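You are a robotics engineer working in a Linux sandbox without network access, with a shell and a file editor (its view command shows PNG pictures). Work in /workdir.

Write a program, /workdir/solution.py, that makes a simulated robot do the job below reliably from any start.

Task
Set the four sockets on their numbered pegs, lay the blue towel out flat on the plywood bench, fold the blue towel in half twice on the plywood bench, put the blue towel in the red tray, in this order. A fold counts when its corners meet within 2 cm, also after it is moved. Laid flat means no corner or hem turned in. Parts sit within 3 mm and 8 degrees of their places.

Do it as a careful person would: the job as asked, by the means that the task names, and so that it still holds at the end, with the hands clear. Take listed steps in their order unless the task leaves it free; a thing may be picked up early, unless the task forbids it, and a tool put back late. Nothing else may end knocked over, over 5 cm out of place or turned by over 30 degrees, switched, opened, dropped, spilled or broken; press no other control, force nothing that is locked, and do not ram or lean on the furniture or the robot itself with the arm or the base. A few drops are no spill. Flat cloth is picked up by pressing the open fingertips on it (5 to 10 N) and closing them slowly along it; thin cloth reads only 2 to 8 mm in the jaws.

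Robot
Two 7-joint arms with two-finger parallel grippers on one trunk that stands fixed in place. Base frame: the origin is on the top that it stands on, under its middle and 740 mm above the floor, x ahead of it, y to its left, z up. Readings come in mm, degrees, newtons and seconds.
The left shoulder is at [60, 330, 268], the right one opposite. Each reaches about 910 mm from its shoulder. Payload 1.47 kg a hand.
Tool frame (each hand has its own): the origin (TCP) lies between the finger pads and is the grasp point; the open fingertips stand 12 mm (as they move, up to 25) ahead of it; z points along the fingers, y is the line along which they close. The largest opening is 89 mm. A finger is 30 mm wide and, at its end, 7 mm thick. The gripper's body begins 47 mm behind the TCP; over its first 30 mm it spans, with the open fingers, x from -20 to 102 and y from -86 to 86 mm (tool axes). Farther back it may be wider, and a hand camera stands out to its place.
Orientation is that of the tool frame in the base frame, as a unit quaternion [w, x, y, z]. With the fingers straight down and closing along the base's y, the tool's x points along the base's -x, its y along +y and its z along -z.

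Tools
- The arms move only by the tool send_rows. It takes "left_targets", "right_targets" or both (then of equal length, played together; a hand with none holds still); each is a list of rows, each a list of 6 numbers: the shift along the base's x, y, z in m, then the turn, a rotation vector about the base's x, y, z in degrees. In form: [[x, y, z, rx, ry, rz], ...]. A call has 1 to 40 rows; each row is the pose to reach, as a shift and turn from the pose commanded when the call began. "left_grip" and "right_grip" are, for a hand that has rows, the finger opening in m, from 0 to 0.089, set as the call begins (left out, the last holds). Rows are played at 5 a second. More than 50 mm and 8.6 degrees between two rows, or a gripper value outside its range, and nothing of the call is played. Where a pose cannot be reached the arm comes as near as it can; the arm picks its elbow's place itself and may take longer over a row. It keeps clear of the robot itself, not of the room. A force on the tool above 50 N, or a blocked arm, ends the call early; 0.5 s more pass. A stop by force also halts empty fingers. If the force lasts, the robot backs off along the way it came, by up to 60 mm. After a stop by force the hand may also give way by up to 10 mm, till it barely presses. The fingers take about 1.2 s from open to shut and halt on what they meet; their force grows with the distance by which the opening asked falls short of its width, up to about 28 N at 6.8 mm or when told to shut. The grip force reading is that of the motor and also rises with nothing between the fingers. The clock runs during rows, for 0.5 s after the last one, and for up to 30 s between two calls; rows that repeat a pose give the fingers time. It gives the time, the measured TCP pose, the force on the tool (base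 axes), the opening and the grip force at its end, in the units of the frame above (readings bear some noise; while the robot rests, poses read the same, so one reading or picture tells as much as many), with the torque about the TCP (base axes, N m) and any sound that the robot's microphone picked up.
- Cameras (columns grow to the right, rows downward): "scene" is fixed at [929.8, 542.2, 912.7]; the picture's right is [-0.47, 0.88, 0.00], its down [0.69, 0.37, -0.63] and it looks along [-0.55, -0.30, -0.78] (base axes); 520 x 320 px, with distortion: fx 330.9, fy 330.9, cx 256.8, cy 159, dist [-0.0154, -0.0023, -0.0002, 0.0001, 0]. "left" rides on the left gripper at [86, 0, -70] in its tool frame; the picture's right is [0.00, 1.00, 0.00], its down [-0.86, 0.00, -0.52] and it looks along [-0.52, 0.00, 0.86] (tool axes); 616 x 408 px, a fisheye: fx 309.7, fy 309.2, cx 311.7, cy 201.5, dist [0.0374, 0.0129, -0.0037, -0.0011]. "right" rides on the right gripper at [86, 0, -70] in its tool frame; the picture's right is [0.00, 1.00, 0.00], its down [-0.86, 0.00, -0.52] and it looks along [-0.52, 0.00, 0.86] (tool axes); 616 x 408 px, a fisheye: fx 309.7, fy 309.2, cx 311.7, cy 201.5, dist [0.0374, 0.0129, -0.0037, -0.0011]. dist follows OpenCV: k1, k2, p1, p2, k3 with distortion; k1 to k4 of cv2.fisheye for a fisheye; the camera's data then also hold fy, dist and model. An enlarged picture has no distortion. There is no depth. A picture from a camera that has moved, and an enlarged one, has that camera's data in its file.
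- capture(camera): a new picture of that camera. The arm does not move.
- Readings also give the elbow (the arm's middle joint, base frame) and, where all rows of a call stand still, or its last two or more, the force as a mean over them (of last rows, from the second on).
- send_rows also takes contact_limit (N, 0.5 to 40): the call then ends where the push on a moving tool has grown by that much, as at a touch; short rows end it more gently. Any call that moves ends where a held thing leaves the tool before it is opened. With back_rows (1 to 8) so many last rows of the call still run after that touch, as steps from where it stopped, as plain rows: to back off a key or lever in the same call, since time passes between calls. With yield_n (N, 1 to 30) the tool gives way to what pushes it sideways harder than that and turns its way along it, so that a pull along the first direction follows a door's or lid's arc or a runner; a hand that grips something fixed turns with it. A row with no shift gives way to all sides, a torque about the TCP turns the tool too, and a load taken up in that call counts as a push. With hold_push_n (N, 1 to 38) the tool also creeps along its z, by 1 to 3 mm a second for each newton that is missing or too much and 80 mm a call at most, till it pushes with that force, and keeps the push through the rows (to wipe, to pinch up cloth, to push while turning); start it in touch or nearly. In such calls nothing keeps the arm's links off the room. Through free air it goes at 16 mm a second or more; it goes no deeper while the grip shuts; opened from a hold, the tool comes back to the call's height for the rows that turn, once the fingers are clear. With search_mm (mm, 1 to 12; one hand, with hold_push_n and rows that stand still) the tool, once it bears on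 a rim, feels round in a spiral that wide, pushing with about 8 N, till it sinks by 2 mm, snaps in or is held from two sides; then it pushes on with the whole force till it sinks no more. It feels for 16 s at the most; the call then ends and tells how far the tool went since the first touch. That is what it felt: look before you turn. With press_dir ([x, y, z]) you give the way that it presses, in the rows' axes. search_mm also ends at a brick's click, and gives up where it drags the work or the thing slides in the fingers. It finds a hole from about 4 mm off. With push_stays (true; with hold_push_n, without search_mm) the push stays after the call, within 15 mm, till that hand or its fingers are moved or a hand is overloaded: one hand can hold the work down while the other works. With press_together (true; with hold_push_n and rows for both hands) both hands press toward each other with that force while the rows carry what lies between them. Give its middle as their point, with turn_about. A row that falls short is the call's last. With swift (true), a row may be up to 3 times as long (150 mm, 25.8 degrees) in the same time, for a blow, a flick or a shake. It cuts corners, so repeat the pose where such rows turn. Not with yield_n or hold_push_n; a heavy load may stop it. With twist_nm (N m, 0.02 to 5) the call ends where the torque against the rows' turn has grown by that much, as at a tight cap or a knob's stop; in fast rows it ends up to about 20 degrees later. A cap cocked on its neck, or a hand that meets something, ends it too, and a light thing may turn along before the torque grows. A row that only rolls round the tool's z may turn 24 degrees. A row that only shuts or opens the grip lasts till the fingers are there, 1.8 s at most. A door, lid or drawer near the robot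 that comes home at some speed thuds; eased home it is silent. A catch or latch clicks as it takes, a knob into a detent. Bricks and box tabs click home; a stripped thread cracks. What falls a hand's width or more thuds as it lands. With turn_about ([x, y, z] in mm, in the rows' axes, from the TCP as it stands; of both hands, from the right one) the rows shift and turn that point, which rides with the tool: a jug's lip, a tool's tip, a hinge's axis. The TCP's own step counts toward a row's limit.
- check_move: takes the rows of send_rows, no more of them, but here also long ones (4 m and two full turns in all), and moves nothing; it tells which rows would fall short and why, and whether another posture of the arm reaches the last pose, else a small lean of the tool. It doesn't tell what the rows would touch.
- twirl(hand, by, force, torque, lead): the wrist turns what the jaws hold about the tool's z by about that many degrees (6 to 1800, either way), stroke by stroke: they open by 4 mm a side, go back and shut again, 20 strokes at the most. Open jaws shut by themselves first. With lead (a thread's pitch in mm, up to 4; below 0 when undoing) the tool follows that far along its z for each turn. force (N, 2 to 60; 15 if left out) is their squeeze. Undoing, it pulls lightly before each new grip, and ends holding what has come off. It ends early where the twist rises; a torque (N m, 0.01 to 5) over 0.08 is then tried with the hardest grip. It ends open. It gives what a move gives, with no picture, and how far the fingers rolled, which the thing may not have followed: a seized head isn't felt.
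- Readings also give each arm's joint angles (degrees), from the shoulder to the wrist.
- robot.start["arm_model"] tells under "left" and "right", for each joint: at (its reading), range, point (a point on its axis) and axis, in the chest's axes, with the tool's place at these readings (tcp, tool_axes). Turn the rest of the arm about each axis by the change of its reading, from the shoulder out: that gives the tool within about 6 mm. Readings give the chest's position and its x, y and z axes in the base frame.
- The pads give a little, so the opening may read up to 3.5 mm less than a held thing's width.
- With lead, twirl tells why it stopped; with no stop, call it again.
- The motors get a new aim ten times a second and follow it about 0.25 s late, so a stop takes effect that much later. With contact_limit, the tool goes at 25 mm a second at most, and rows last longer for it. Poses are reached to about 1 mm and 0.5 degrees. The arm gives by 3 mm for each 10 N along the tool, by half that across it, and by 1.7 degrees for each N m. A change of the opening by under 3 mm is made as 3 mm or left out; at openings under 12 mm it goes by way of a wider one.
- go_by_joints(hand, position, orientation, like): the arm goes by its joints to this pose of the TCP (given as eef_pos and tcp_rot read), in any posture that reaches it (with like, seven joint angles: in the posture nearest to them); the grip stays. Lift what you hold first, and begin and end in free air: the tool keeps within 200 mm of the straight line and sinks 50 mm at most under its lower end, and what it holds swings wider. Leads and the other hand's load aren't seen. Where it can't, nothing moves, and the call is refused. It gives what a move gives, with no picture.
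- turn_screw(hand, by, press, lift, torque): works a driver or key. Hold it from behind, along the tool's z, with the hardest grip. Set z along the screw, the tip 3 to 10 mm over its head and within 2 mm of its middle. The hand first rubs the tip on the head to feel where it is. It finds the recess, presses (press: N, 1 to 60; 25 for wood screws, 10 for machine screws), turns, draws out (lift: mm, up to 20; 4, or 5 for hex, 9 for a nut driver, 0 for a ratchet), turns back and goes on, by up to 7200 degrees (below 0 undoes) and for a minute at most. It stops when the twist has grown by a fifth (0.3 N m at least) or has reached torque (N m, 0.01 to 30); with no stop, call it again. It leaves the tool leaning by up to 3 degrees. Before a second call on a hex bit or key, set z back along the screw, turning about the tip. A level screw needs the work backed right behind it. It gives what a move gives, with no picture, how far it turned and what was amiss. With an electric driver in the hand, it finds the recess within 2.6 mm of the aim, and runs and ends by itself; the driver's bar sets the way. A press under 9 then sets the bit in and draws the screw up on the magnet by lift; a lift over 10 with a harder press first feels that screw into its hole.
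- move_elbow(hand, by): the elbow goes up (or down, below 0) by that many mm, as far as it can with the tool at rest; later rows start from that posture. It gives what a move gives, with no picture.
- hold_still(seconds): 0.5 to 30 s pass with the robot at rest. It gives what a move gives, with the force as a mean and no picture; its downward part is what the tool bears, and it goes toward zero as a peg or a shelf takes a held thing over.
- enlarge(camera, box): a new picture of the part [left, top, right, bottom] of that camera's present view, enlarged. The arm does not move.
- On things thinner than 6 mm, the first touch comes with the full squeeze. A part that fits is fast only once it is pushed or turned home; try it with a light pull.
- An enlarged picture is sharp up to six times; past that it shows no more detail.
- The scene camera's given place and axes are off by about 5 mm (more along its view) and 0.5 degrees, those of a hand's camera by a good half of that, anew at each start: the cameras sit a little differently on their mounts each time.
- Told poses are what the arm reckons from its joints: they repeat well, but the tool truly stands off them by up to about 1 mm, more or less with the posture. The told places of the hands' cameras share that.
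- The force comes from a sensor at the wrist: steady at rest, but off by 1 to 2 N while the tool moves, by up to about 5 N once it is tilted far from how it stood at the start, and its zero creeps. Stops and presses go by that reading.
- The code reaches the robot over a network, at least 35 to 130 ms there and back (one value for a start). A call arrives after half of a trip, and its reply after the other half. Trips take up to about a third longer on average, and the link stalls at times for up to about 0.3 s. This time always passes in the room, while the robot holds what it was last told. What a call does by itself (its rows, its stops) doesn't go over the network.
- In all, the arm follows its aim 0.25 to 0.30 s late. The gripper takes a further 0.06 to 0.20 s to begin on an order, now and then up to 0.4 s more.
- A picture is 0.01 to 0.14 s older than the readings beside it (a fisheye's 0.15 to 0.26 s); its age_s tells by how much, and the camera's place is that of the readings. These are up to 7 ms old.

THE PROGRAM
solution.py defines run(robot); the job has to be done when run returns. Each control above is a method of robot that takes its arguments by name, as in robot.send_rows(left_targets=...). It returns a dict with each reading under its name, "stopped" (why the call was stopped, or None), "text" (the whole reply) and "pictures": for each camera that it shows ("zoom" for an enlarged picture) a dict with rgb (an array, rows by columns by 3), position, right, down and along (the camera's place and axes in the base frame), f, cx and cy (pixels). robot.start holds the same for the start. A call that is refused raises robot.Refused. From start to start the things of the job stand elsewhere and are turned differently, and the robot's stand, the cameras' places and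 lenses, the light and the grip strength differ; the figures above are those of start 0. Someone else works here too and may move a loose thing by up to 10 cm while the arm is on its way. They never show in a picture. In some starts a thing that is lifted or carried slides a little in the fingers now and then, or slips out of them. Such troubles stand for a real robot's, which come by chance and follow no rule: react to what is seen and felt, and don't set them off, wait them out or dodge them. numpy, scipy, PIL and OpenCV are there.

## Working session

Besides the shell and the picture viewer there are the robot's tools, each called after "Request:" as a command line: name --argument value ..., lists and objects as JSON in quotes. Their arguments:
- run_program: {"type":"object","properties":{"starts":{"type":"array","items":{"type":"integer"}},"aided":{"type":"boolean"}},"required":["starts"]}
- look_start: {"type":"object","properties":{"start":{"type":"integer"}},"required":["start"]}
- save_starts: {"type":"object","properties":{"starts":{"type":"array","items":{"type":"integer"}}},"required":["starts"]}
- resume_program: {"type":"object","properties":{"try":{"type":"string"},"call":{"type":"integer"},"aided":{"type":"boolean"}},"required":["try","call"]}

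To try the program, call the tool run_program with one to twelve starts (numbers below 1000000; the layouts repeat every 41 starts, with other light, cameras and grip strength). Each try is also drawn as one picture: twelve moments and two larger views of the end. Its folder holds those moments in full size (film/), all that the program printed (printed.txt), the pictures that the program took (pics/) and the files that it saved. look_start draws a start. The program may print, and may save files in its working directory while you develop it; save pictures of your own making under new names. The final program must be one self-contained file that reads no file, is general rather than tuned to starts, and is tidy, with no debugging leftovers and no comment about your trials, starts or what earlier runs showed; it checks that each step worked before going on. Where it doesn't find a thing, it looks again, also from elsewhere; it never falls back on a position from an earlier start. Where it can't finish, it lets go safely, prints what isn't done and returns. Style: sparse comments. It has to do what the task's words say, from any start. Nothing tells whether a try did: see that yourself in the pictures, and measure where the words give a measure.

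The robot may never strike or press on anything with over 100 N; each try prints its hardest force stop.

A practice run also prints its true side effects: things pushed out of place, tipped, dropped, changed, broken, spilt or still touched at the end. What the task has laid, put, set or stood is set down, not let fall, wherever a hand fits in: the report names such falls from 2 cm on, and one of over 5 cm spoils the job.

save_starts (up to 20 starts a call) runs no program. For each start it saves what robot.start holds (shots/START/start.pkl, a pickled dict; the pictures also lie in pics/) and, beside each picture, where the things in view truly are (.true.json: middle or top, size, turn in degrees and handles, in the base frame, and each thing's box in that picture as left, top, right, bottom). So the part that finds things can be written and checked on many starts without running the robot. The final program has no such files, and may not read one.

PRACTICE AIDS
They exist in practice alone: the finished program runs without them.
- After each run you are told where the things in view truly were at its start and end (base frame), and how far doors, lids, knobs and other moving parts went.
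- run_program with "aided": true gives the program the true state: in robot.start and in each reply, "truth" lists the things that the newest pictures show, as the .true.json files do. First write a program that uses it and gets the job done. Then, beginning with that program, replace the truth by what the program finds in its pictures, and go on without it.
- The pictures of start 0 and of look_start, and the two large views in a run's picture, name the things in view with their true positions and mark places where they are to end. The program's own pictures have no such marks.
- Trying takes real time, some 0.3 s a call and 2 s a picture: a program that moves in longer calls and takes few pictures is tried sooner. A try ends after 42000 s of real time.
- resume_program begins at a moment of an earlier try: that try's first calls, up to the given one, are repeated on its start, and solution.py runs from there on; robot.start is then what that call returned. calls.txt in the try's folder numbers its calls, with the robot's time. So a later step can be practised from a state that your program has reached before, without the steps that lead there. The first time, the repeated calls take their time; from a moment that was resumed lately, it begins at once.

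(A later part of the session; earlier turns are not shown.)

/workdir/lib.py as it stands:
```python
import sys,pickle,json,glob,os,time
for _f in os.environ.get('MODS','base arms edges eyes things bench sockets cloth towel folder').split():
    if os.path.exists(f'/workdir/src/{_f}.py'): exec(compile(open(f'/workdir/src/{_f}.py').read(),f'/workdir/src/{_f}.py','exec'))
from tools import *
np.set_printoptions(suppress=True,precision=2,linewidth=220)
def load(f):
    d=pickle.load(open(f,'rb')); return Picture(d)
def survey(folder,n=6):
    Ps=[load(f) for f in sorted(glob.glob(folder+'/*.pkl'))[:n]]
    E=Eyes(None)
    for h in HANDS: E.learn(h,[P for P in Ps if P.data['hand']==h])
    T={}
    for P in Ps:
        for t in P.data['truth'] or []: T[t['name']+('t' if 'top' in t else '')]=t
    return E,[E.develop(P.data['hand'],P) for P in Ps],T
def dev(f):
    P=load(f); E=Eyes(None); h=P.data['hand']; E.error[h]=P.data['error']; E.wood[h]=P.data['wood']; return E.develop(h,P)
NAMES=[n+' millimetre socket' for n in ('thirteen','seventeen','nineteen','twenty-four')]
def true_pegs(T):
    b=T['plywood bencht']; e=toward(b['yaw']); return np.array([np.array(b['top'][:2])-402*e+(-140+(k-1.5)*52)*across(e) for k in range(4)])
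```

```bash
cd /workdir && cat src/cloth.py
```

```text
LONG, SHORT = 450.0, 292.0
TRAY = np.array([310.0, 240.0])


class Tip:
    """A corner of an outline, from the stretch of outline round it."""

    def __init__(self, line, index):
        self.xy = line[index]
        self.ways = [line.take(index + sense * np.arange(240), 0, mode="wrap") for sense in (1, -1)]
        arms = [way[4:31] for way in self.ways]
        self.sides = [unit(arm[-8:].mean(0) - arm[:8].mean(0)) for arm in arms]
        self.inward = unit(self.sides[0] + self.sides[1])
        self.angle = (heading(self.sides[1]) - heading(self.sides[0])) % 360
        self.flaw = abs(self.angle - 90) / 4 + max(
            np.abs((arm - self.xy) @ across(side)).max() for arm, side in zip(arms, self.sides))


class Hem:
    """One side of a square corner, as far as it is seen to run straight."""

    def __init__(self, tip, side):
        self.tip, self.way = tip, tip.ways[side]
        k = 25
        while k < 228 and unit(self.way[k + 10] - self.way[k]) @ unit(self.way[k] - tip.xy) > 0.87:
            k += 1
        self.along, self.free = unit(self.way[k] - tip.xy), dist(self.way[k + 3], tip.xy)
        self.inside = across(self.along) * (1 - 2 * side)

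    def place(self, along, inside):
        return self.tip.xy + along * self.along + inside * self.inside

    def shadow(self, picture):
        """How plainly a dark line runs on where the hem leaves the outline, as it does over a lower layer."""
        along, inside = np.meshgrid(self.free + np.arange(6, 90, 1.5), np.arange(-13, 14), indexing="ij")
        points = np.dstack([self.place(along[..., None], inside[..., None]), np.full(along.shape, 3)])
        light = ndimage.gaussian_filter(np.log(picture.sample(points, picture.light.sum(2)) + 1), (3, 1.3))
        cloth = ndimage.minimum_filter(picture.sample(points, clothy(picture).astype(np.uint8)), 5)
        dip = np.clip((light[:, :-14] + light[:, 14:]) / 2 - light[:, 7:-7], -0.06, 0.06)
        return (dip * cloth[:, :-14] * cloth[:, 14:]).mean(0).max()


class Sheet:
    """The towel's outline as seen from above, counter-clockwise in steps of 2 mm."""

    def __init__(self, bench, pictures, near, z=2.0, half=480, step=2.0):
        grid = Grid(near, half, step)
        points = grid.points(z)
        blue, best = np.zeros(grid.shape, np.float32), np.zeros(grid.shape)
        for picture in pictures:
            cloth = clothy(picture)
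            clear = (cloth | woody(picture) | dyed(picture, 0)).astype(np.uint8)
            clear = cv2.morphologyEx(clear, cv2.MORPH_CLOSE, np.ones((7, 7)))
            clear[:235 if picture.model == "fisheye" else None] = 1
            weight = (picture.sample(points, clear.astype(np.float32)) > 0.99) / np.linalg.norm(points - picture.pos, axis=2)
            blue = np.where(weight > best, picture.sample(points, cloth.astype(np.float32)), blue)
            best = np.maximum(best, weight)
        mask = (blue > 0.5) & ~bench.lookup(bench.wall, points)
        mask = cv2.morphologyEx(mask.astype(np.uint8), cv2.MORPH_CLOSE, np.ones((3, 3)))
        contours = cv2.findContours(mask, cv2.RETR_EXTERNAL, cv2.CHAIN_APPROX_NONE)[0]
        contours = [c for c in contours if cv2.contourArea(c) * step ** 2 > 1200 and bench.lookup(bench.top, grid.xy(c)).any()]
        if not contours:
            raise Trouble("the towel is not in sight")
        contour = max(contours, key=cv2.contourArea)[::-1, 0]
        self.picture, self.grid, self.unseen = pictures[-1], grid, ndimage.binary_dilation(best == 0, np.ones((5, 5)), border_value=1)
        self.hidden = grid.xy(contour[self.unseen[contour[:, 1], contour[:, 0]]])
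        line = ndimage.gaussian_filter1d(grid.xy(contour), 1.0, axis=0, mode="wrap")
        line = np.r_[line, line[:1]]
        run = np.r_[0, np.cumsum(np.linalg.norm(np.diff(line, axis=0), axis=1))]
        self.line = np.column_stack([np.interp(np.arange(0, run[-1], 2), run, v) for v in line.T])
        self.polygon = self.line.astype(np.float32)
        self.area = cv2.contourArea(self.polygon)
        box = cv2.boxPoints(cv2.minAreaRect(self.polygon)).astype(float)
        self.box = box if dist(box[0], box[1]) > dist(box[1], box[2]) else np.roll(box, 1, 0)
        self.middle, self.axis = box.mean(0), unit(self.box[1] - self.box[0])

        a, b = (np.roll(self.line, k, 0) - self.line for k in (-14, 14))
        angles = (np.arctan2(b[:, 1], b[:, 0]) - np.arctan2(a[:, 1], a[:, 0])) % (2 * math.pi)
        sharp = (angles == ndimage.minimum_filter1d(angles, 21, mode="wrap")) & (angles < 2.45)
        self.tips = [Tip(self.line, i) for i in np.flatnonzero(sharp)]

    def depth(self, xy):
        """How far inside the outline a point lies."""
        return cv2.pointPolygonTest(self.polygon, (float(xy[0]), float(xy[1])), True)

    def nearest(self, xy):
        return self.line[np.argmin(np.linalg.norm(self.line - xy, axis=1))]

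    def slide(self, seen, *places):
        """By how much the outline round these places lies elsewhere in a later view."""
        near = (spatial.distance.cdist(self.line, places).min(1) < 70) & ~seen.grid.lookup(seen.unseen, self.line)
        if near.sum() < 10:
            raise Trouble("the towel does not lie as expected")
        points, tree = self.line[near], spatial.cKDTree(seen.line)
        shift = np.zeros(2)
        for _ in range(40):
            gaps, nearest = tree.query(points + shift)
            shift += np.average(seen.line[nearest] - points - shift, 0, 1 / (8 + gaps))
        if np.median(gaps) > 4 or np.linalg.norm(shift) > 30:
            raise Trouble("the towel does not lie as expected")
        return shift

    def hems(self, flaw, free):
        """Those that run from sound, plainly seen corners."""
        tips = [tip for tip in self.tips if tip.flaw < flaw and all(dist(tip.xy, xy) > 10 for xy in self.hidden)]
        return [hem for hem in (Hem(tip, side) for tip in tips for side in (0, 1)) if hem.free > free]

    def covered(self, hem, picture):
        """Whether another hem crosses over this one."""
        return any(dist(h.place(h.free, 0), hem.place(hem.free, 0)) < 30 and h.shadow(picture) > max(0.012, hem.shadow(picture))
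                   for h in self.hems(25, 25))

    def ends(self):
        """The tips that reach farthest into the corners of the outline's box; each two share a long side."""
        ways = [unit(unit(c - self.box[i - 1]) + unit(c - self.box[i - 3])) for i, c in enumerate(self.box)]
        return [Tip(self.line, np.argmax(self.line @ way)) for way in ways]

    def corners(self):
        return np.array([tip.xy for tip in self.ends()])

    def frame(self, length, width):
        """The corners of the rectangle of this size that fits best, minding stray corners little."""
        seen, weights = self.corners() @ [1, 1j], np.ones(4)
        ideal = (np.array([-1, 1, 1, -1]) * length + 1j * np.array([-1, -1, 1, 1]) * width) / 2
        for _ in range(20):
            shape = ideal - np.average(ideal, weights=weights)
            turn = (weights * seen * shape.conj()).sum()
            fit = np.average(seen, weights=weights) + shape * turn / abs(turn)
            weights = 1 / (abs(fit - seen) + 4)
        return np.column_stack([fit.real, fit.imag])

    def misfit(self, length, width):
        """By how much the outline departs from a rectangle of this size."""
        frame = self.frame(length, width)
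        local = (self.line - frame.mean(0)) @ np.array([unit(frame[1] - frame[0]), unit(frame[3] - frame[0])]).T
        rim = (abs(local) - [length / 2, width / 2]).max(1)
        return float(max(np.linalg.norm(frame - self.corners(), axis=1).max(), abs(rim).max()))

    def streak(self, xy):
        """How dark the darkest streak round this place is; ridges and stray hems show so."""
        points = np.array([p for p in Grid(xy, 100, 3).points(4).reshape(-1, 3) if dist(p[:2], xy) < 100 and self.depth(p) > 10])
        if len(points) < 10:
            return 1.0
        light = np.log1p(self.picture.sample(points[None], cv2.GaussianBlur(self.picture.light.sum(2), (0, 0), 2)))[0]
        return np.percentile(points @ np.linalg.lstsq(points, light, rcond=None)[0] - light, 97)

    def faults(self):
        """For each corner of the open towel, how far it is from lying flat: up to 1 passes."""
        corners = self.corners()
        short = [LONG - 8, SHORT - 6] * 2 - np.linalg.norm(np.roll(corners, -1, 0) - corners, axis=1)
        rim = np.abs([cv2.pointPolygonTest(np.float32(corners), xy.tolist(), True) for xy in self.line])
        owners = spatial.distance.cdist(corners, self.line).argmin(0)
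        flaws, dents, streaks = np.array([(tip.flaw, rim[owners == k].max(initial=0), self.streak(tip.xy))
                                          for k, tip in enumerate(self.ends())]).T
        return np.max([np.maximum(short, np.roll(short, 1)), dents, 1.2 * flaws], 0) / 13 + (flaws + dents) / 200 + streaks


class Sight:
    """The line of sight to a hanging corner, and the slopes of its two edges."""

    def __init__(self, picture, mask, tip):
        self.eye, self.ray = picture.pos, unit(tip - picture.pos)
        self.right = at(unit(across(self.ray)), 0)
        self.up = np.cross(self.ray, self.right)
        angles = np.radians(np.arange(-80, 81, 2))
        ring = tip + 22 * (np.outer(np.sin(angles), self.right) + np.outer(np.cos(angles), self.up))
        covered = angles[picture.sample(ring[None], mask)[0] > 0]
        self.slopes = covered[[0, -1]] if len(covered) else np.zeros(2)

    def short(self, tip):
        """Seen edge on, a corner ends too soon."""
        return (self.eye - tip) @ self.up

    def misfit(self, tip):
        short = self.short(tip)
        return [(self.eye - tip) @ self.right / (2 + max(0, short) / 3), short / (9 if short > 0 else 1.5)]


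def low_points(picture, near):
    """The lowest points of the towel that hangs near this place, seen from a little below."""
    blue = cv2.GaussianBlur(picture.tint @ np.float32([-1, 1]), (0, 0), 1)
    dark = -np.log((cv2.GaussianBlur(picture.light[..., 0], (0, 0), 0.7) + 3) / 100)
    likely = (blue + 0.4 * dark > 0.65) & (blue > 0.6)
    likely[240:, abs(np.arange(picture.w) - picture.c[0]) > 95] = False
    core = ndimage.binary_opening(likely & (blue > 0.8), np.ones((3, 3)))
    mask = ndimage.binary_dilation(core, iterations=60, mask=likely).astype(np.uint8)
    upright = Grid((0, picture.pos[2] + 135), (180, 130), 1).points()
    points = at(near, 0) + upright[..., :1] * at(across(unit(picture.pos[:2] - near)), 0) + upright[..., 1:2] * UP
    labels = ndimage.label(picture.sample(points, mask))[0]
    body = labels == 1 + np.argmax(np.bincount(labels.ravel(), minlength=2)[1:])
    if body.sum() < 500 or body[0].any():
        return []
    bottom = np.where(body.any(0), body.argmax(0), 999)
    lows, count = ndimage.label((bottom == ndimage.minimum_filter1d(bottom, 31)) & (bottom < bottom.min() + 35))
    columns = [int(np.median(np.flatnonzero(lows == k + 1))) for k in range(count)]
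    return [Sight(picture, mask, points[bottom[u], u]) for u in sorted(columns, key=lambda u: bottom[u])[:3]]


class Tail:
    """The square corner that best explains some sights: its tip, a point just inside it and the heading of its plane."""

    def __init__(self, views, near):
        def fit(sights):
            def misfit(tip):
                return np.r_[np.ravel([s.misfit(tip) for s in sights]), (tip[:2] - near[:2]) / 80]

            return optimize.least_squares(misfit, near, loss="soft_l1"), sights

        found, sights = min(map(fit, itertools.product(*views)), key=lambda f: f[0].cost + f[0].x[2] / 15)
        self.tip, self.doubt = found.x, found.cost
        tilts = range(-40, 41, 8)
        guesses = np.array(list(itertools.product(range(0, 180, 5), tilts, tilts, (29, 37, 45))))
        turns, half = Rotation.from_euler("ZXY", guesses[:, :3], degrees=True), np.radians(guesses[:, 3])
        hems = np.array([turns.apply(np.c_[side * np.sin(half), 0 * half, np.cos(half)]) for side in (1, -1)])
        cost = (((guesses[:, 1:] - [0, 0, 45]) / [15, 15, 8]) ** 2).sum(1)
        for s in sights:
            slopes = np.sort(np.arctan2(hems @ s.right, hems @ s.up), axis=0).T
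            errors = slopes - (s.slopes if s.short(self.tip) < 6 else slopes.mean(1, keepdims=True))
            cost += 3 * np.log1p((errors / 0.2) ** 2).sum(1)
        best = np.argmin(cost)
        self.plane, self.hold = guesses[best, 0], self.tip + 19 * unit(hems[:, best].sum(0))


class Tray:
    """The rectangle that best parts red from plywood."""

    def __init__(self, pictures, near):
        grid = Grid(near, 360, 3)
        red = sum(p.sample(grid.points(24), dyed(p, 0).astype(np.float32) - woody(p)) for p in pictures)
        offsets = Grid((0, 0), 225, 3).points()[..., :2]
        best = -math.inf
        for yaw in range(0, 180, 2):
            self.middle, self.yaw = np.zeros(2), yaw
            gap = self.gap(offsets)
            score = cv2.filter2D(red, -1, -np.sign(gap) * np.where(abs(gap) < 20, 1, 0.2 * (gap < 0)))
            if score.max() > best:
                best, found = score.max(), (grid.xy(np.unravel_index(score.argmax(), score.shape)[::-1]), yaw)
        self.middle, self.yaw = found
        self.sure = best > 1500

    def gap(self, xy):
        """How far outside the rim these points lie."""
        e = toward(self.yaw)
        return (abs((xy - self.middle) @ np.array([e, across(e)]).T) - TRAY / 2).max(-1)
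```

```bash
cd /workdir && ls runs | tail -30; for s in 314 315; do echo == $s; cat runs/*136*$s*/printed.txt 2>/dev/null; done; cat rp.py; cat tmp/pk.py
```

```text
134_start212
134_start213
134_start214
134_start218
134_start222
134_start235
135_start300
135_start301
135_start302
135_start303
135_start304
135_start305
135_start306
135_start307
135_start308
135_start309
135_start310
135_start325
136_start311
136_start312
136_start313
136_start314
136_start315
136_start316
136_start317
136_start318
136_start319
136_start320
136_start321
136_start334
== 314
Setback at 783 s: a move was cut short: stopped in row 4 (right hand): the held thing left the tool; the commanded pose is now the measured one.
Setback at 950 s: the towel slipped.
Setback at 1362 s: no corner lies open.
Not done: laying out, folding and stowing the towel (the towel is not folded).
== 315
Setback at 891 s: the towel slipped.
Setback at 1108 s: a move was cut short: stopped in row 3 (right hand): the held thing left the tool; the commanded pose is now the measured one.
Setback at 1560 s: no corner lies open.
Not done: laying out, folding and stowing the towel (the towel is not folded).
from lib import *
import re
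def shots(run):
    d='runs/'+run.replace('_','_start'); out=[]
    T={int(l.split()[0]):float(l.split()[1]) for l in open(d+'/calls.txt') if l[0].isdigit()}
    for f in sorted(glob.glob(d+'/pics/*_left.json')+glob.glob(d+'/pics/*_right.json'),key=lambda f:int(os.path.basename(f).split('_')[0])):
        n,h=os.path.basename(f)[:-5].split('_'); n=int(n)
        if n==0: continue
        j=json.load(open(f)); j['rgb']=cv2.imread(f[:-4]+'png')[...,::-1]; P=Picture(j); P.n,P.hand=n,h
        R=CAMERA_AXES.T@P.axes; P.tcp=P.pos-CAMERA_AT@R; out.append(P)
    caps=[T[int(l.split()[0])] for l in open(d+'/calls.txt') if 'capture' in l]
    E=Eyes(None)
    for h in HANDS: E.learn(h,[P for P in out[:6] if P.hand==h])
    for P,t in zip(out,caps): P.t=t
    return [E.develop(P.hand,P) for P in out]
def bench_of(Ps):
    B=Bench(); B.draw(Ps[:6]); return B
if __name__=='__main__':
  ims=[];lab=[]
  for run in sys.argv[2:]:
    run,_,sel=run.partition(':'); lo,hi=map(float,sel.split('-')) if sel else (0,1e9)
    Ps=shots(run); B=bench_of(Ps); line=[]
    sb=[(float(m[0]),m[1]) for m in re.findall(r'Setback at (\d+) s: (.*)',open('runs/'+run.replace('_','_start')+'/printed.txt').read())]
    for P in Ps[12:]:
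        while sb and sb[0][0]<P.t: line.append('!%d!'%sb.pop(0)[0])
        z=P.tcp[2]; down=P.axes[2][2]<-0.6
        if down and min(abs(z-400),abs(z-270))<2:
            try: s=Sheet(B,[P],P.on_plane(P.c-[0,30],0)[:2])
            except Trouble: line.append('?'); continue
            a=s.area/1314; c=s.corners()
            w='%d:%.0f%%'%(P.t,a)+('/f%.1f/s%d'%(s.faults().max(),dist(c[0],c[2])-dist(c[1],c[3])) if a>80 else '/m%d'%s.misfit(225,146) if z<300 else '')
            line.append(w)
            if lo<=P.t<=hi:
                H=310 if z>300 else 160; G=Grid(s.middle,H,H/200); im=bgr(P.sample(G.points(2),P.rgb))
                m=P.sample(G.points(2),clothy(P).astype(np.uint8))>0; g=im.astype(np.float32).sum(2); g/=np.median(g[m]); im//=2; im[m]=np.clip((g[m]-0.6)/0.7*255,0,255)[:,None]
                ims.append(np.ascontiguousarray(im[::-1])); lab.append(run[4:]+' '+w)
        else: line.append('P' if down and abs(z-260)<2 else 'g' if down and abs(z-150)<2 else 'e' if down else '.')
    print(run,' '.join(line).replace('. . .','C'))
  cols=int(sys.argv[1])
  if cols: mont(ims,'tmp/m.png',cols,min(400,1600//cols),lab)
import sys; sys.path.insert(0,'/workdir')
from rp import *
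ims=[];lab=[]
for run in sys.argv[2:]:
    run,_,sel=run.partition(':'); lo,hi=map(float,sel.split('-'))
    Ps=shots(run); B=bench_of(Ps)
    for P in Ps[12:]:
        z=P.tcp[2]
        if P.axes[2][2]<-0.6 and min(abs(z-260),abs(z-400))<4 and lo<P.t<hi:
            H=300; G=Grid((400,130),H,H/260); im=bgr(P.sample(G.points(2),P.rgb))
            m=P.sample(G.points(2),clothy(P).astype(np.uint8))>0; g=im.astype(np.float32).sum(2); g/=np.median(g[m]); im//=2; im[m]=np.clip((g[m]-0.6)/0.7*255,0,255)[:,None]
            ims.append(np.ascontiguousarray(im[::-1])); lab.append(run[4:]+' %d %s'%(P.t,P.hand))
cols=int(sys.argv[1]); mont(ims,'tmp/m.png',cols,min(520,1600//cols),lab)
```

```bash
cd /workdir && ls runs/136_start311; cat tmp/dd.py; cat tmp/rel.py | head -50; cat sum.py | head -60
```

```text
calls.txt
film
film.png
pics
printed.txt
solution.py
import sys,re,glob,numpy as np
np.set_printoptions(suppress=True,precision=0,linewidth=220)
def C(l): return np.array(eval(re.search(r'T (\[\[.*\]\])',l)[1]),float)
def U(v): return v/np.linalg.norm(v)
for d in sorted(sum((glob.glob(f'runs/{a}*') for a in sys.argv[1:]),[])):
    L=open(d+'/log.txt').read().split('\n'); B=None
    for i,l in enumerate(L):
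        if 'STEP fold' in l: flat=C(next(x for x in L[i::-1] if ' T [[' in x))[:,:2]
        if 'take  -> {left' in l and 'right' in l:
            P=np.array([np.array(x.split(),float) for x in re.findall(r'\(\[(.*?)\]',l)]); T=P[:,:2]+24*np.sin(np.radians(P[:,4:]))-np.array([8*U(p[4:]) if abs(p[4:]).max()>1 else [0,0] for p in P])
        if 'lay  -> Over' in l:
            m=re.search(r'Over\((\w+) skew (-?\d+).*near \[(.*?)\] far \[(.*?)\]',l); near,far=(np.array(m[k].split(),float) for k in (3,4))
            out=U(near-far); s=np.sign(int(m[2])); n=s*np.array([-out[1],out[0]]); B=np.array([out,n]).T
            hang=C(next(x for x in L[i::-1] if 'HANG T' in x))
        if B is not None and l.split()[:2]==['prerelease','T']:
            c=C(l); f=sorted(np.argsort(c[:,:2]@out)[:2],key=lambda i:c[i,2]); nU,nL,fL,fU=3-f[1],3-f[0],f[0],f[1]; pre=c[:,:2]@B
        if B is not None and l.split()[:2]==['bite','T']:
            b=C(l)[:,:2]@B; B=None
            o=U(T[0]-T[1])*(1 if m[1]=='left' else -1); u=np.array([-o[1],o[0]]); q=np.c_[(flat-T[0])@o,-abs((flat-T[0])@u)]; h=np.c_[hang[:,:2]@o,hang[:,2]]
            D=lambda q:'d %3.0f %3.0f n %3.0f %3.0f'%(q[nL,0]-q[nU,0],q[fL,0]-q[fU,0],q[nL,1]-q[nU,1],q[fL,1]-q[fU,1])
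            print(d[5:].ljust(13),m[1][0],m[2],'ang %4.0f'%np.degrees(np.arctan2(o[1],o[0])),'| flat',D(q),'| hang',D(h),'| laid',D(pre),'| bite',D(b))
import sys,re,glob,numpy as np
for d in sorted(sum((glob.glob(f'runs/{a}*') for a in sys.argv[1:]),[])):
    L=open(d+'/log.txt').read().split('\n'); first=True
    for i,l in enumerate(L):
        if 'REL (out' in l:
            tag=L[i-1].split()[0]
            if tag=='T': continue
            if first: print(d[5:]); first=False
            c=np.array(eval(re.search(r'T (\[\[.*\]\])',L[i-1])[1]))
            print('   ',tag.ljust(10),l.split('farUp')[1].ljust(58),'z',c[:,2].tolist())
import sys,re,glob
# sum.py run-prefix : one line per run of the steps and looks
for d in sorted(sum((glob.glob(f'runs/{a}*') for a in sys.argv[1:]),[])):
    out=[]; L=open(d+'/log.txt').read().split('\n')
    for i,l in enumerate(L):
        m=re.search(r'#(\d+)\] LOOK Sheet\(area ([\d.]+).*misfit \[(\d+), (\d+), (\d+)\]',l)
        if m:
            g=re.search(r'\]\] ([\d.]+) ([\d.]+) 01.*\[(.*)\]',L[i+1]); mis=min(map(int,m.groups()[2:]))
            gs=[int(x) for x in g.group(3).split(',')] if g else []
            out.append(f"#{m.group(1)}:{float(m.group(2)):.0f}%"+(f"/f{max(map(float,l.split('faults')[1].strip(' []').split()))}" if float(m.group(2))>85 and 'faults' in l else f"/m{mis}" if mis<30 else "")+(f"/g{[x for x in gs if x<70]}".replace(' ','') if mis<22 and any(x<70 for x in gs) else ""))
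        elif 'STEP' in l:
            s=l.split('STEP ')[1]
            if not out or out[-1]!=s: out.append(s if 'sockets' not in s else 'S@'+l[1:].split('.')[0])
        elif 'TROUBLE' in l:
            s='!'+l.split('TROUBLE')[1].split(':',1)[-1].strip().replace('the towel','T')[:48]+'!'
            if not out or out[-1]!=s: out.append(s)
        elif l.startswith('END'): out.append(l)
    print(d[5:], ' '.join(out).replace('catch take_peak','M').replace('gather ','G'))
```

```bash
cd /workdir && python3 rp.py 0 136_311 136_312 136_313 136_314 136_315 136_316 136_317 136_318 136_319 136_320 136_321 136_334
```

```text
136_311 e 192:24% g C C C P g 354:98%/f0.6/s-18 g g 384:98%/f0.6/s13 g g e e e e e 566:26%/m6
136_312 e 142:25% g C C . . P C C P g 361:93%/f3.4/s-26 g g 415:98%/f1.5/s-27 g 434:99%/f1.5/s-22 g g 487:100%/f1.3/s-13 g g 544:100%/f1.4/s-14 g 563:100%/f1.5/s-12 g C C C C P C C P g !789! C C P C C P g 990:96%/f1.0/s13 g g 1028:92%/f1.2/s-26 . g 1068:97%/f1.0/s-9 g g P 1155:26%/m5 e e g 1224:25%/m4
136_313 e 147:24% g C C C C C C . P C P g 455:97%/f0.8/s21 g g 484:93%/f0.9/s-28 g 512:94%/f0.8/s-22 g g e e e e g e
136_314 171:24% e 187:24% g C C C C P C P g 421:95%/f4.4/s-21 g g 476:98%/f2.8/s-24 g 497:98%/f2.7/s-22 g g 560:97%/f3.1/s-9 g g 621:98%/f1.6/s-5 g 640:99%/f2.5/s-2 g C C P g !783! C P g 893:97%/f2.1/s-4 g 920:98%/f1.5/s2 . g !950! C C C C P g 1114:77% g g 1166:84%/f4.5/s-4 g g 1221:100%/f0.7/s0 g g 1251:99%/f0.6/s8 g g e e e
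136_315 e 181:24% g C C C P C P g 428:95%/f3.2/s-26 g g 493:98%/f1.6/s-8 g 515:98%/f1.4/s-5 g g 570:99%/f1.3/s-4 g g 628:100%/f1.4/s-12 g 655:100%/f1.5/s-12 g C C P C C C P g !891! C P C C P g 1078:95%/f3.7/s26 . g !1108! C C C . P g 1279:89%/f5.2/s-12 g g 1338:96%/f3.3/s-29 g g 1405:97%/f1.3/s-1 g g 1439:97%/f0.8/s18 g g P 1542:25%/m5 g
136_316 ? e e 208:26% 209:27% e 226:26% g C C C P C P g 442:97%/f3.1/s28 g g 496:95%/f3.0/s6 g g !523! C C C P g !638! C C C P g 772:95%/f2.0/s-14 g 805:95%/f1.4/s-13 g g !833! C C C C C P g 1001:93%/f2.4/s7 g 1031:98%/f1.1/s17 1034:96%/f2.2/s6 . 1059:98%/f1.1/s18 g g 1089:94%/f0.8/s-32 . g 1122:96%/f0.5/s24 g g 1149:97%/f0.7/s-15 g g P 1233:26%/m5 e e g 1320:25%/m8
136_317 ? e e 190:26% 190:26% e 210:25% g C C C P C P g 422:98%/f0.6/s11 g . 458:100%/f0.5/s-11 g g P 547:25%/m4 e e g 604:26%/m7
136_318 148:30% e 166:25% g C C P g 314:98%/f1.0/s25 g 340:99%/f0.5/s8 g g 371:98%/f0.5/s-13 g g P 457:26%/m4 e e g 537:25%/m4
136_319 e 169:25% g C C P C P g 367:93%/f4.1/s-33 g g !394! C C P C P g !568! C C P C C P g 785:97%/f0.9/s-5 g g 816:96%/f0.7/s16 g g !834! 852:97%/f0.7/s16 g . P 954:25%/m4 e e g e
136_320 e 175:27% g C C P g 328:98%/f0.6/s15 g g 358:93%/f0.7/s-35 g 388:95%/f0.6/s-27 g g P 481:26%/m3 e e g 562:25%/m3
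136_321 e 152:24% g C C C P g 325:98%/f0.6/s11 g g 364:99%/f0.6/s-10 g g e e e e g 539:25%/m3
136_334 238:25% e 255:24% g C C C P g 435:92%/f3.3/s14 g g 497:97%/f0.8/s18 g . 529:97%/f0.5/s-14 g g P 624:25%/m5 e e g 682:26%/m8
```

```bash
cd /workdir && head -5 runs/136_start319/calls.txt; awk '$2>365 && $2<400' runs/136_start319/calls.txt | cut -c1-260
```

```text
1 4.4 s send_rows
2 7.8 s send_rows
3 8.8 s hold_still
4 8.8 s capture
5 8.9 s capture
235 366.6 s send_rows
236 367.6 s hold_still
237 367.7 s capture
238 368.5 s check_move
239 370.5 s send_rows
240 375.3 s send_rows
241 376.3 s hold_still
242 376.3 s capture
243 376.6 s capture
244 379.5 s send_rows
245 380.2 s send_rows
246 381.7 s send_rows
247 382.5 s send_rows
248 383.9 s send_rows
249 385.1 s send_rows
250 387.8 s send_rows
251 389.1 s send_rows
252 389.1 s check_move
253 392.1 s send_rows
254 393.2 s send_rows
255 394.0 s send_rows
256 395.4 s send_rows
257 396.8 s send_rows
```

```bash
cd /workdir && python3 sum.py 135 134 133 | cut -c1-900
```

```text
133_start130 S@151 #28:25% GM M M unpinch #52:94%/f3.9 spread unpinch #55:97%/f1.6 spread unpinch #58:95%/f2.3 flatten #60:96%/f1.4 spread unpinch #63:100%/f0.5 fold #67:26%/m7/g[21,10,8,27,8,19] stow #71:26%/m6/g[11,15,15,14,5,11] DONE END 810.1
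133_start131 S@128 #27:22% GM unpinch #43:91%/f3.5 spread unpinch #46:94%/f2.3 flatten #48:96%/f1.2 spread unpinch #51:98%/f0.8 smooth #52:95%/f0.6 fold #56:25%/m6/g[14,14,9,20,7,7] stow #60:26%/m5/g[17,21,25,16,9,9] DONE END 684.4
133_start132 S@145 #27:24% GM M unpinch #54:98%/f0.6 smooth #55:98%/f0.5 fold #59:25%/m5/g[4,9,17,10,12,16] GM unpinch #69:97%/f0.8 fold #73:26%/m5/g[8,5,10,10,6,13] stow !end late! END 919.3
133_start133 S@193 #30:24% GM M unpinch #44:93%/f3.6 spread unpinch #47:99%/f0.7 fold #51:26%/m7/g[11,11,19,7,9,11] stow #55:26%/m5/g[15,11,15,13,5,7] Gcatch !no corner was caught! !end late! END 960.6
133_start134 S@121 #27:24% GM M unpinch #41:96%/f4.1 spread unpinch #44:98%/f2.4 spread unpinch #47:96%/f2.5 spread unpinch #50:96%/f2.8 flatten #52:95%/f2.6 GM M M unpinch !end late! END 856.8
133_start135 S@138 #27:26% GM M unpinch #55:98%/f0.8 smooth #56:98%/f0.6 fold #60:26%/m6/g[9,4,11,12,12,10] stow #64:25%/m6/g[5,8,6,10,9,2] DONE END 614.0
133_start136 S@142 #34:25% GM M M M M M !no corner lies open! Gcatch !a move was cut short: right hand out of reach, a! GM unpinch #74:75% spread !a move was cut short: stopped in row 6 (right ha! #77:18% GM unpinch !end late! END 941.3
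133_start137 S@148 #27:25% GM unpinch #37:97%/f0.7 smooth #38:96%/f0.6 fold #42:26%/m5/g[6,7,9,13,11,11] stow #46:26%/m5/g[10,5,9,9,5,6] DONE END 531.3
133_start138 S@123 #27:26% GM M unpinch #41:98%/f1.2 flatten #43:98%/f0.7 smooth #44:97%/f0.6 fold #48:25%/m3/g[9,3,2,12,4,11] stow #52:26%/m5/g[5,5,9,15,13,13] DONE END 591.2
133_start139 S@168 #35:25% GM unpinch #45:96%/f1.1 spread unpinch #48:98%/f1.6 flatten #50:98%/f1.3 spread !T slipped! GM M unpinch #72:98%/f0.8 fold #76:25%/m5/g[8,8,6,11,7,12] stow !end late! END 851.5
133_start140 S@130 #28:24% GM M unpinch #48:76% spread unpinch #51:97%/f1.8 spread unpinch #54:98%/f1.6 spread unpinch #57:98%/f1.5 GM M M M M unpinch !end late! END 968.9
133_start141 S@186 #34:25% GM unpinch #47:98%/f0.6 smooth #48:96%/f0.6 fold #52:26%/m4/g[7,3,7,6,4,5] stow #56:25%/m3/g[11,5,13,4,9,3] DONE END 591.0
134_start205 S@160 #27:28% GM unpinch #37:76% spread unpinch #40:99%/f0.6 smooth #43:94%/f0.6 fold #47:25%/m4/g[2,5,11,6,7,10] stow #51:26%/m5/g[6,4,9,5,4,7] DONE END 619.9
134_start206 S@172 #36:24% GM unpinch #49:98%/f0.6 smooth #52:92%/f0.8 smooth #55:97%/f0.5 fold #59:26%/m8/g[11,10,8,16,7,9] stow #63:26%/m5/g[12,14,16,12,5,8] DONE END 605.6
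134_start208 S@173 #36:24% GM M unpinch #50:96%/f1.3 flatten #52:96%/f0.7 smooth #55:92%/f0.9 smooth #58:96%/f0.6 fold #62:25%/m3/g[9,3,5,11,5,10] stow #66:25%/m3/g[4,10,5,10,7,3] DONE END 656.3
134_start209 S@148 #27:27% GM M unpinch #47:88%/f6.3 spread unpinch #50:98%/f0.9 smooth #53:99%/f0.6 fold #57:26%/m5/g[3,6,9,8,8,9] stow #61:25%/m4/g[7,5,6,11,6,8] DONE END 724.1
134_start210 S@160 #34:25% GM M M M M M unpinch #67:96%/f2.1 spread unpinch #70:99%/f1.2 spread unpinch #73:99%/f2.6 flatten !end late! END 769.6
134_start211 S@112 #27:24% Gcatch !a move was cut short: stopped in row 5 (right ha! #29:17% Gcatch !no corner was caught! #52:14% GM M unpinch #86:94%/f2.1 flatten #88:96%/f1.2 smooth #91:96%/f0.6 fold !end late! END 811.7
134_start212 S@235 #36:26% GM M M unpinch #57:95%/f1.4 flatten #59:98%/f0.6 smooth #62:100%/f0.6 fold #66:27%/m7/g[5,13,14] Gcatch !a move was cut short: stopped in row 8 (right ha! #68:24% GM M M unpinch !end late! END 1014.7
134_start213 S@126 #27:22% GM M unpinch #43:81% GM unpinch #56:80% spread unpinch #59:98%/f1.3 flatten #61:98%/f1.3 spread unpinch #64:98%/f1.1 smooth #67:94%/f1.0 fold !end late! END 842.6
134_start214 S@138 #27:24% GM M unpinch #41:97%/f2.4 spread unpinch #44:98%/f2.4 flatten #46:98%/f1.4 spread unpinch #49:96%/f4.0 spread unpinch #52:89%/f2.6 flatten #54:90%/f2.5 flatten #56:90%/f2.5 GM M M unpinch !end late! END 957.6
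134_start218 S@130 #30:25% GM unpinch #43:95%/f2.0 flatten #45:97%/f0.9 smooth #48:94%/f0.6 smooth #51:97%/f0.6 fold #55:26%/m8/g[9,4,8,10,8,10] stow #59:26%/m6/g[5,5,8,9,7,10] DONE END 595.4
134_start222 S@125 #28:24% GM M M M M M !no corner lies open! GM M M M M M !no corner lies open! GM M M M !a move was cut short: stopped in row 8 (right ha! !end late! END 1264.0
134_start235 S@165 #30:25% GM M unpinch #47:93%/f2.6 flatten #49:94%/f1.0 smooth #52:92%/f1.1 smooth #55:96%/f0.6 fold #59:26%/m6/g[2,5,8,7,5,9] stow #63:25%/m8/g[7,4,7,15,11,12] DONE END 703.2
135_start300 S@112 #27:25% GM M !T cannot be lifted there! Gcatch !a move was cut short: right hand out of reach, a! GM catch !a move was cut short: right hand out of reach, a! #48:60% GM unpinch #58:90%/f4.7 spread unpinch #61:99%/f0.5 smooth #64:95%/f0.6 fold #68:26%/m11 stow #72:26%/m10 DONE END 902.0
135_start301 S@123 #27:25% GM unpinch !a move was cut short: right hand out of reach, a! Gcatch !a move was cut short: right hand out of reach, a! Gcatch !a move was cut short: right hand out of reach, a! #37:15% GM M unpinch #57:96%/f3.1 spread unpinch #60:98%/f2.2 spread unpinch #63:98%/f2.2 spread unpinch #66:98%/f2.2 flatten #68:98%/f2.2 GM M M unpinch #92:96%/f3.0 flatten #94:97%/f2.9 spread unpinch #97:95%/f2.0 flatten #99:94%/f3.1 spread unpinch #102:88%/f5.9 spread unpinch #105:92%/f6.2 G!no corner lies open! !end T is not laid out and folded! END 1326.4
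135_start302 S@152 #34:27% GM unpinch #47:93%/f3.6 spread unpinch #50:95%/f2.8 flatten #52:95%/f2.6 spread unpinch #55:98%/f0.8 smooth #58:96%/f0.7 fold #62:25%/m5 stow #66:26%/m5 DONE END 698.4
135_start303 S@115 #27:25% GM unpinch #40:97%/f0.6 smooth #43:98%/f0.6 fold #47:26%/m5 stow #51:26%/m10 DONE END 503.2
135_start304 S@124 #33:24% GM unpinch #46:95%/f2.3 flatten #48:96%/f1.2 flatten #50:98%/f0.6 smooth #53:97%/f0.5 fold #57:26%/m7 stow #61:26%/m7 DONE END 564.1
135_start305 S@175 #34:25% GM M unpinch #54:89%/f5.3 spread unpinch #57:96%/f2.7 flatten #59:96%/f2.5 spread unpinch #62:98%/f1.0 smooth #65:96%/f0.5 fold #69:25%/m5 stow #73:25%/m8 DONE END 781.6
135_start306 S@124 #27:25% GM unpinch #40:98%/f0.6 smooth #43:96%/f0.6 fold #47:26%/m4 stow #51:26%/m6 DONE END 521.7
135_start307 S@114 #27:27% GM unpinch #40:98%/f0.5 smooth #43:94%/f0.8 fold #47:26%/m4 stow #51:25%/m10 DONE END 498.6
135_start308 S@126 #27:25% GM M M M unpinch #54:73% spread !the pinch is empty! #57:73% GM M catch !a move was cut short: right hand out of reach, a! GM M M M unpinch #96:93%/f1.7 flatten #98:97%/f1.5 spread !T slipped! GM !T slipped! !end T is not laid out and folded! END 1292.2
135_start309 S@109 #27:24% GM M unpinch #44:93%/f3.6 spread unpinch #47:98%/f1.5 flatten #49:99%/f1.5 spread unpinch #52:91%/f3.1 spread unpinch #55:100%/f1.3 flatten #57:100%/f1.2 smooth #60:97%/f1.1 fold #64:28% GM M unpinch #94:92%/f2.1 flatten #96:92%/f2.2 spread unpinch #99:91%/f4.0 spread unpinch #102:90%/f6.0 spread unpinch #105:99%/f1.4 smooth #108:96%/f1.3 fold #112:25%/m5 stow #116:26%/m6 DONE END 1474.7
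135_start310 S@119 #27:25% GM unpinch #43:97%/f0.9 smooth #46:94%/f0.7 smooth !T is out of reach! #47:94%/f0.7 fold #51:25%/m4 stow #55:25%/m4 DONE END 533.1
135_start325 S@125 #26:26% GM M M unpinch #44:84% spread !a move was cut short: stopped in row 3 (left han! #47:90%/f5.2 spread unpinch #50:92%/f4.6 spread !T slipped! GM unpinch #64:97%/f0.7 fold !T is out of reach! !end T is not laid out and folded! END 681.8
```

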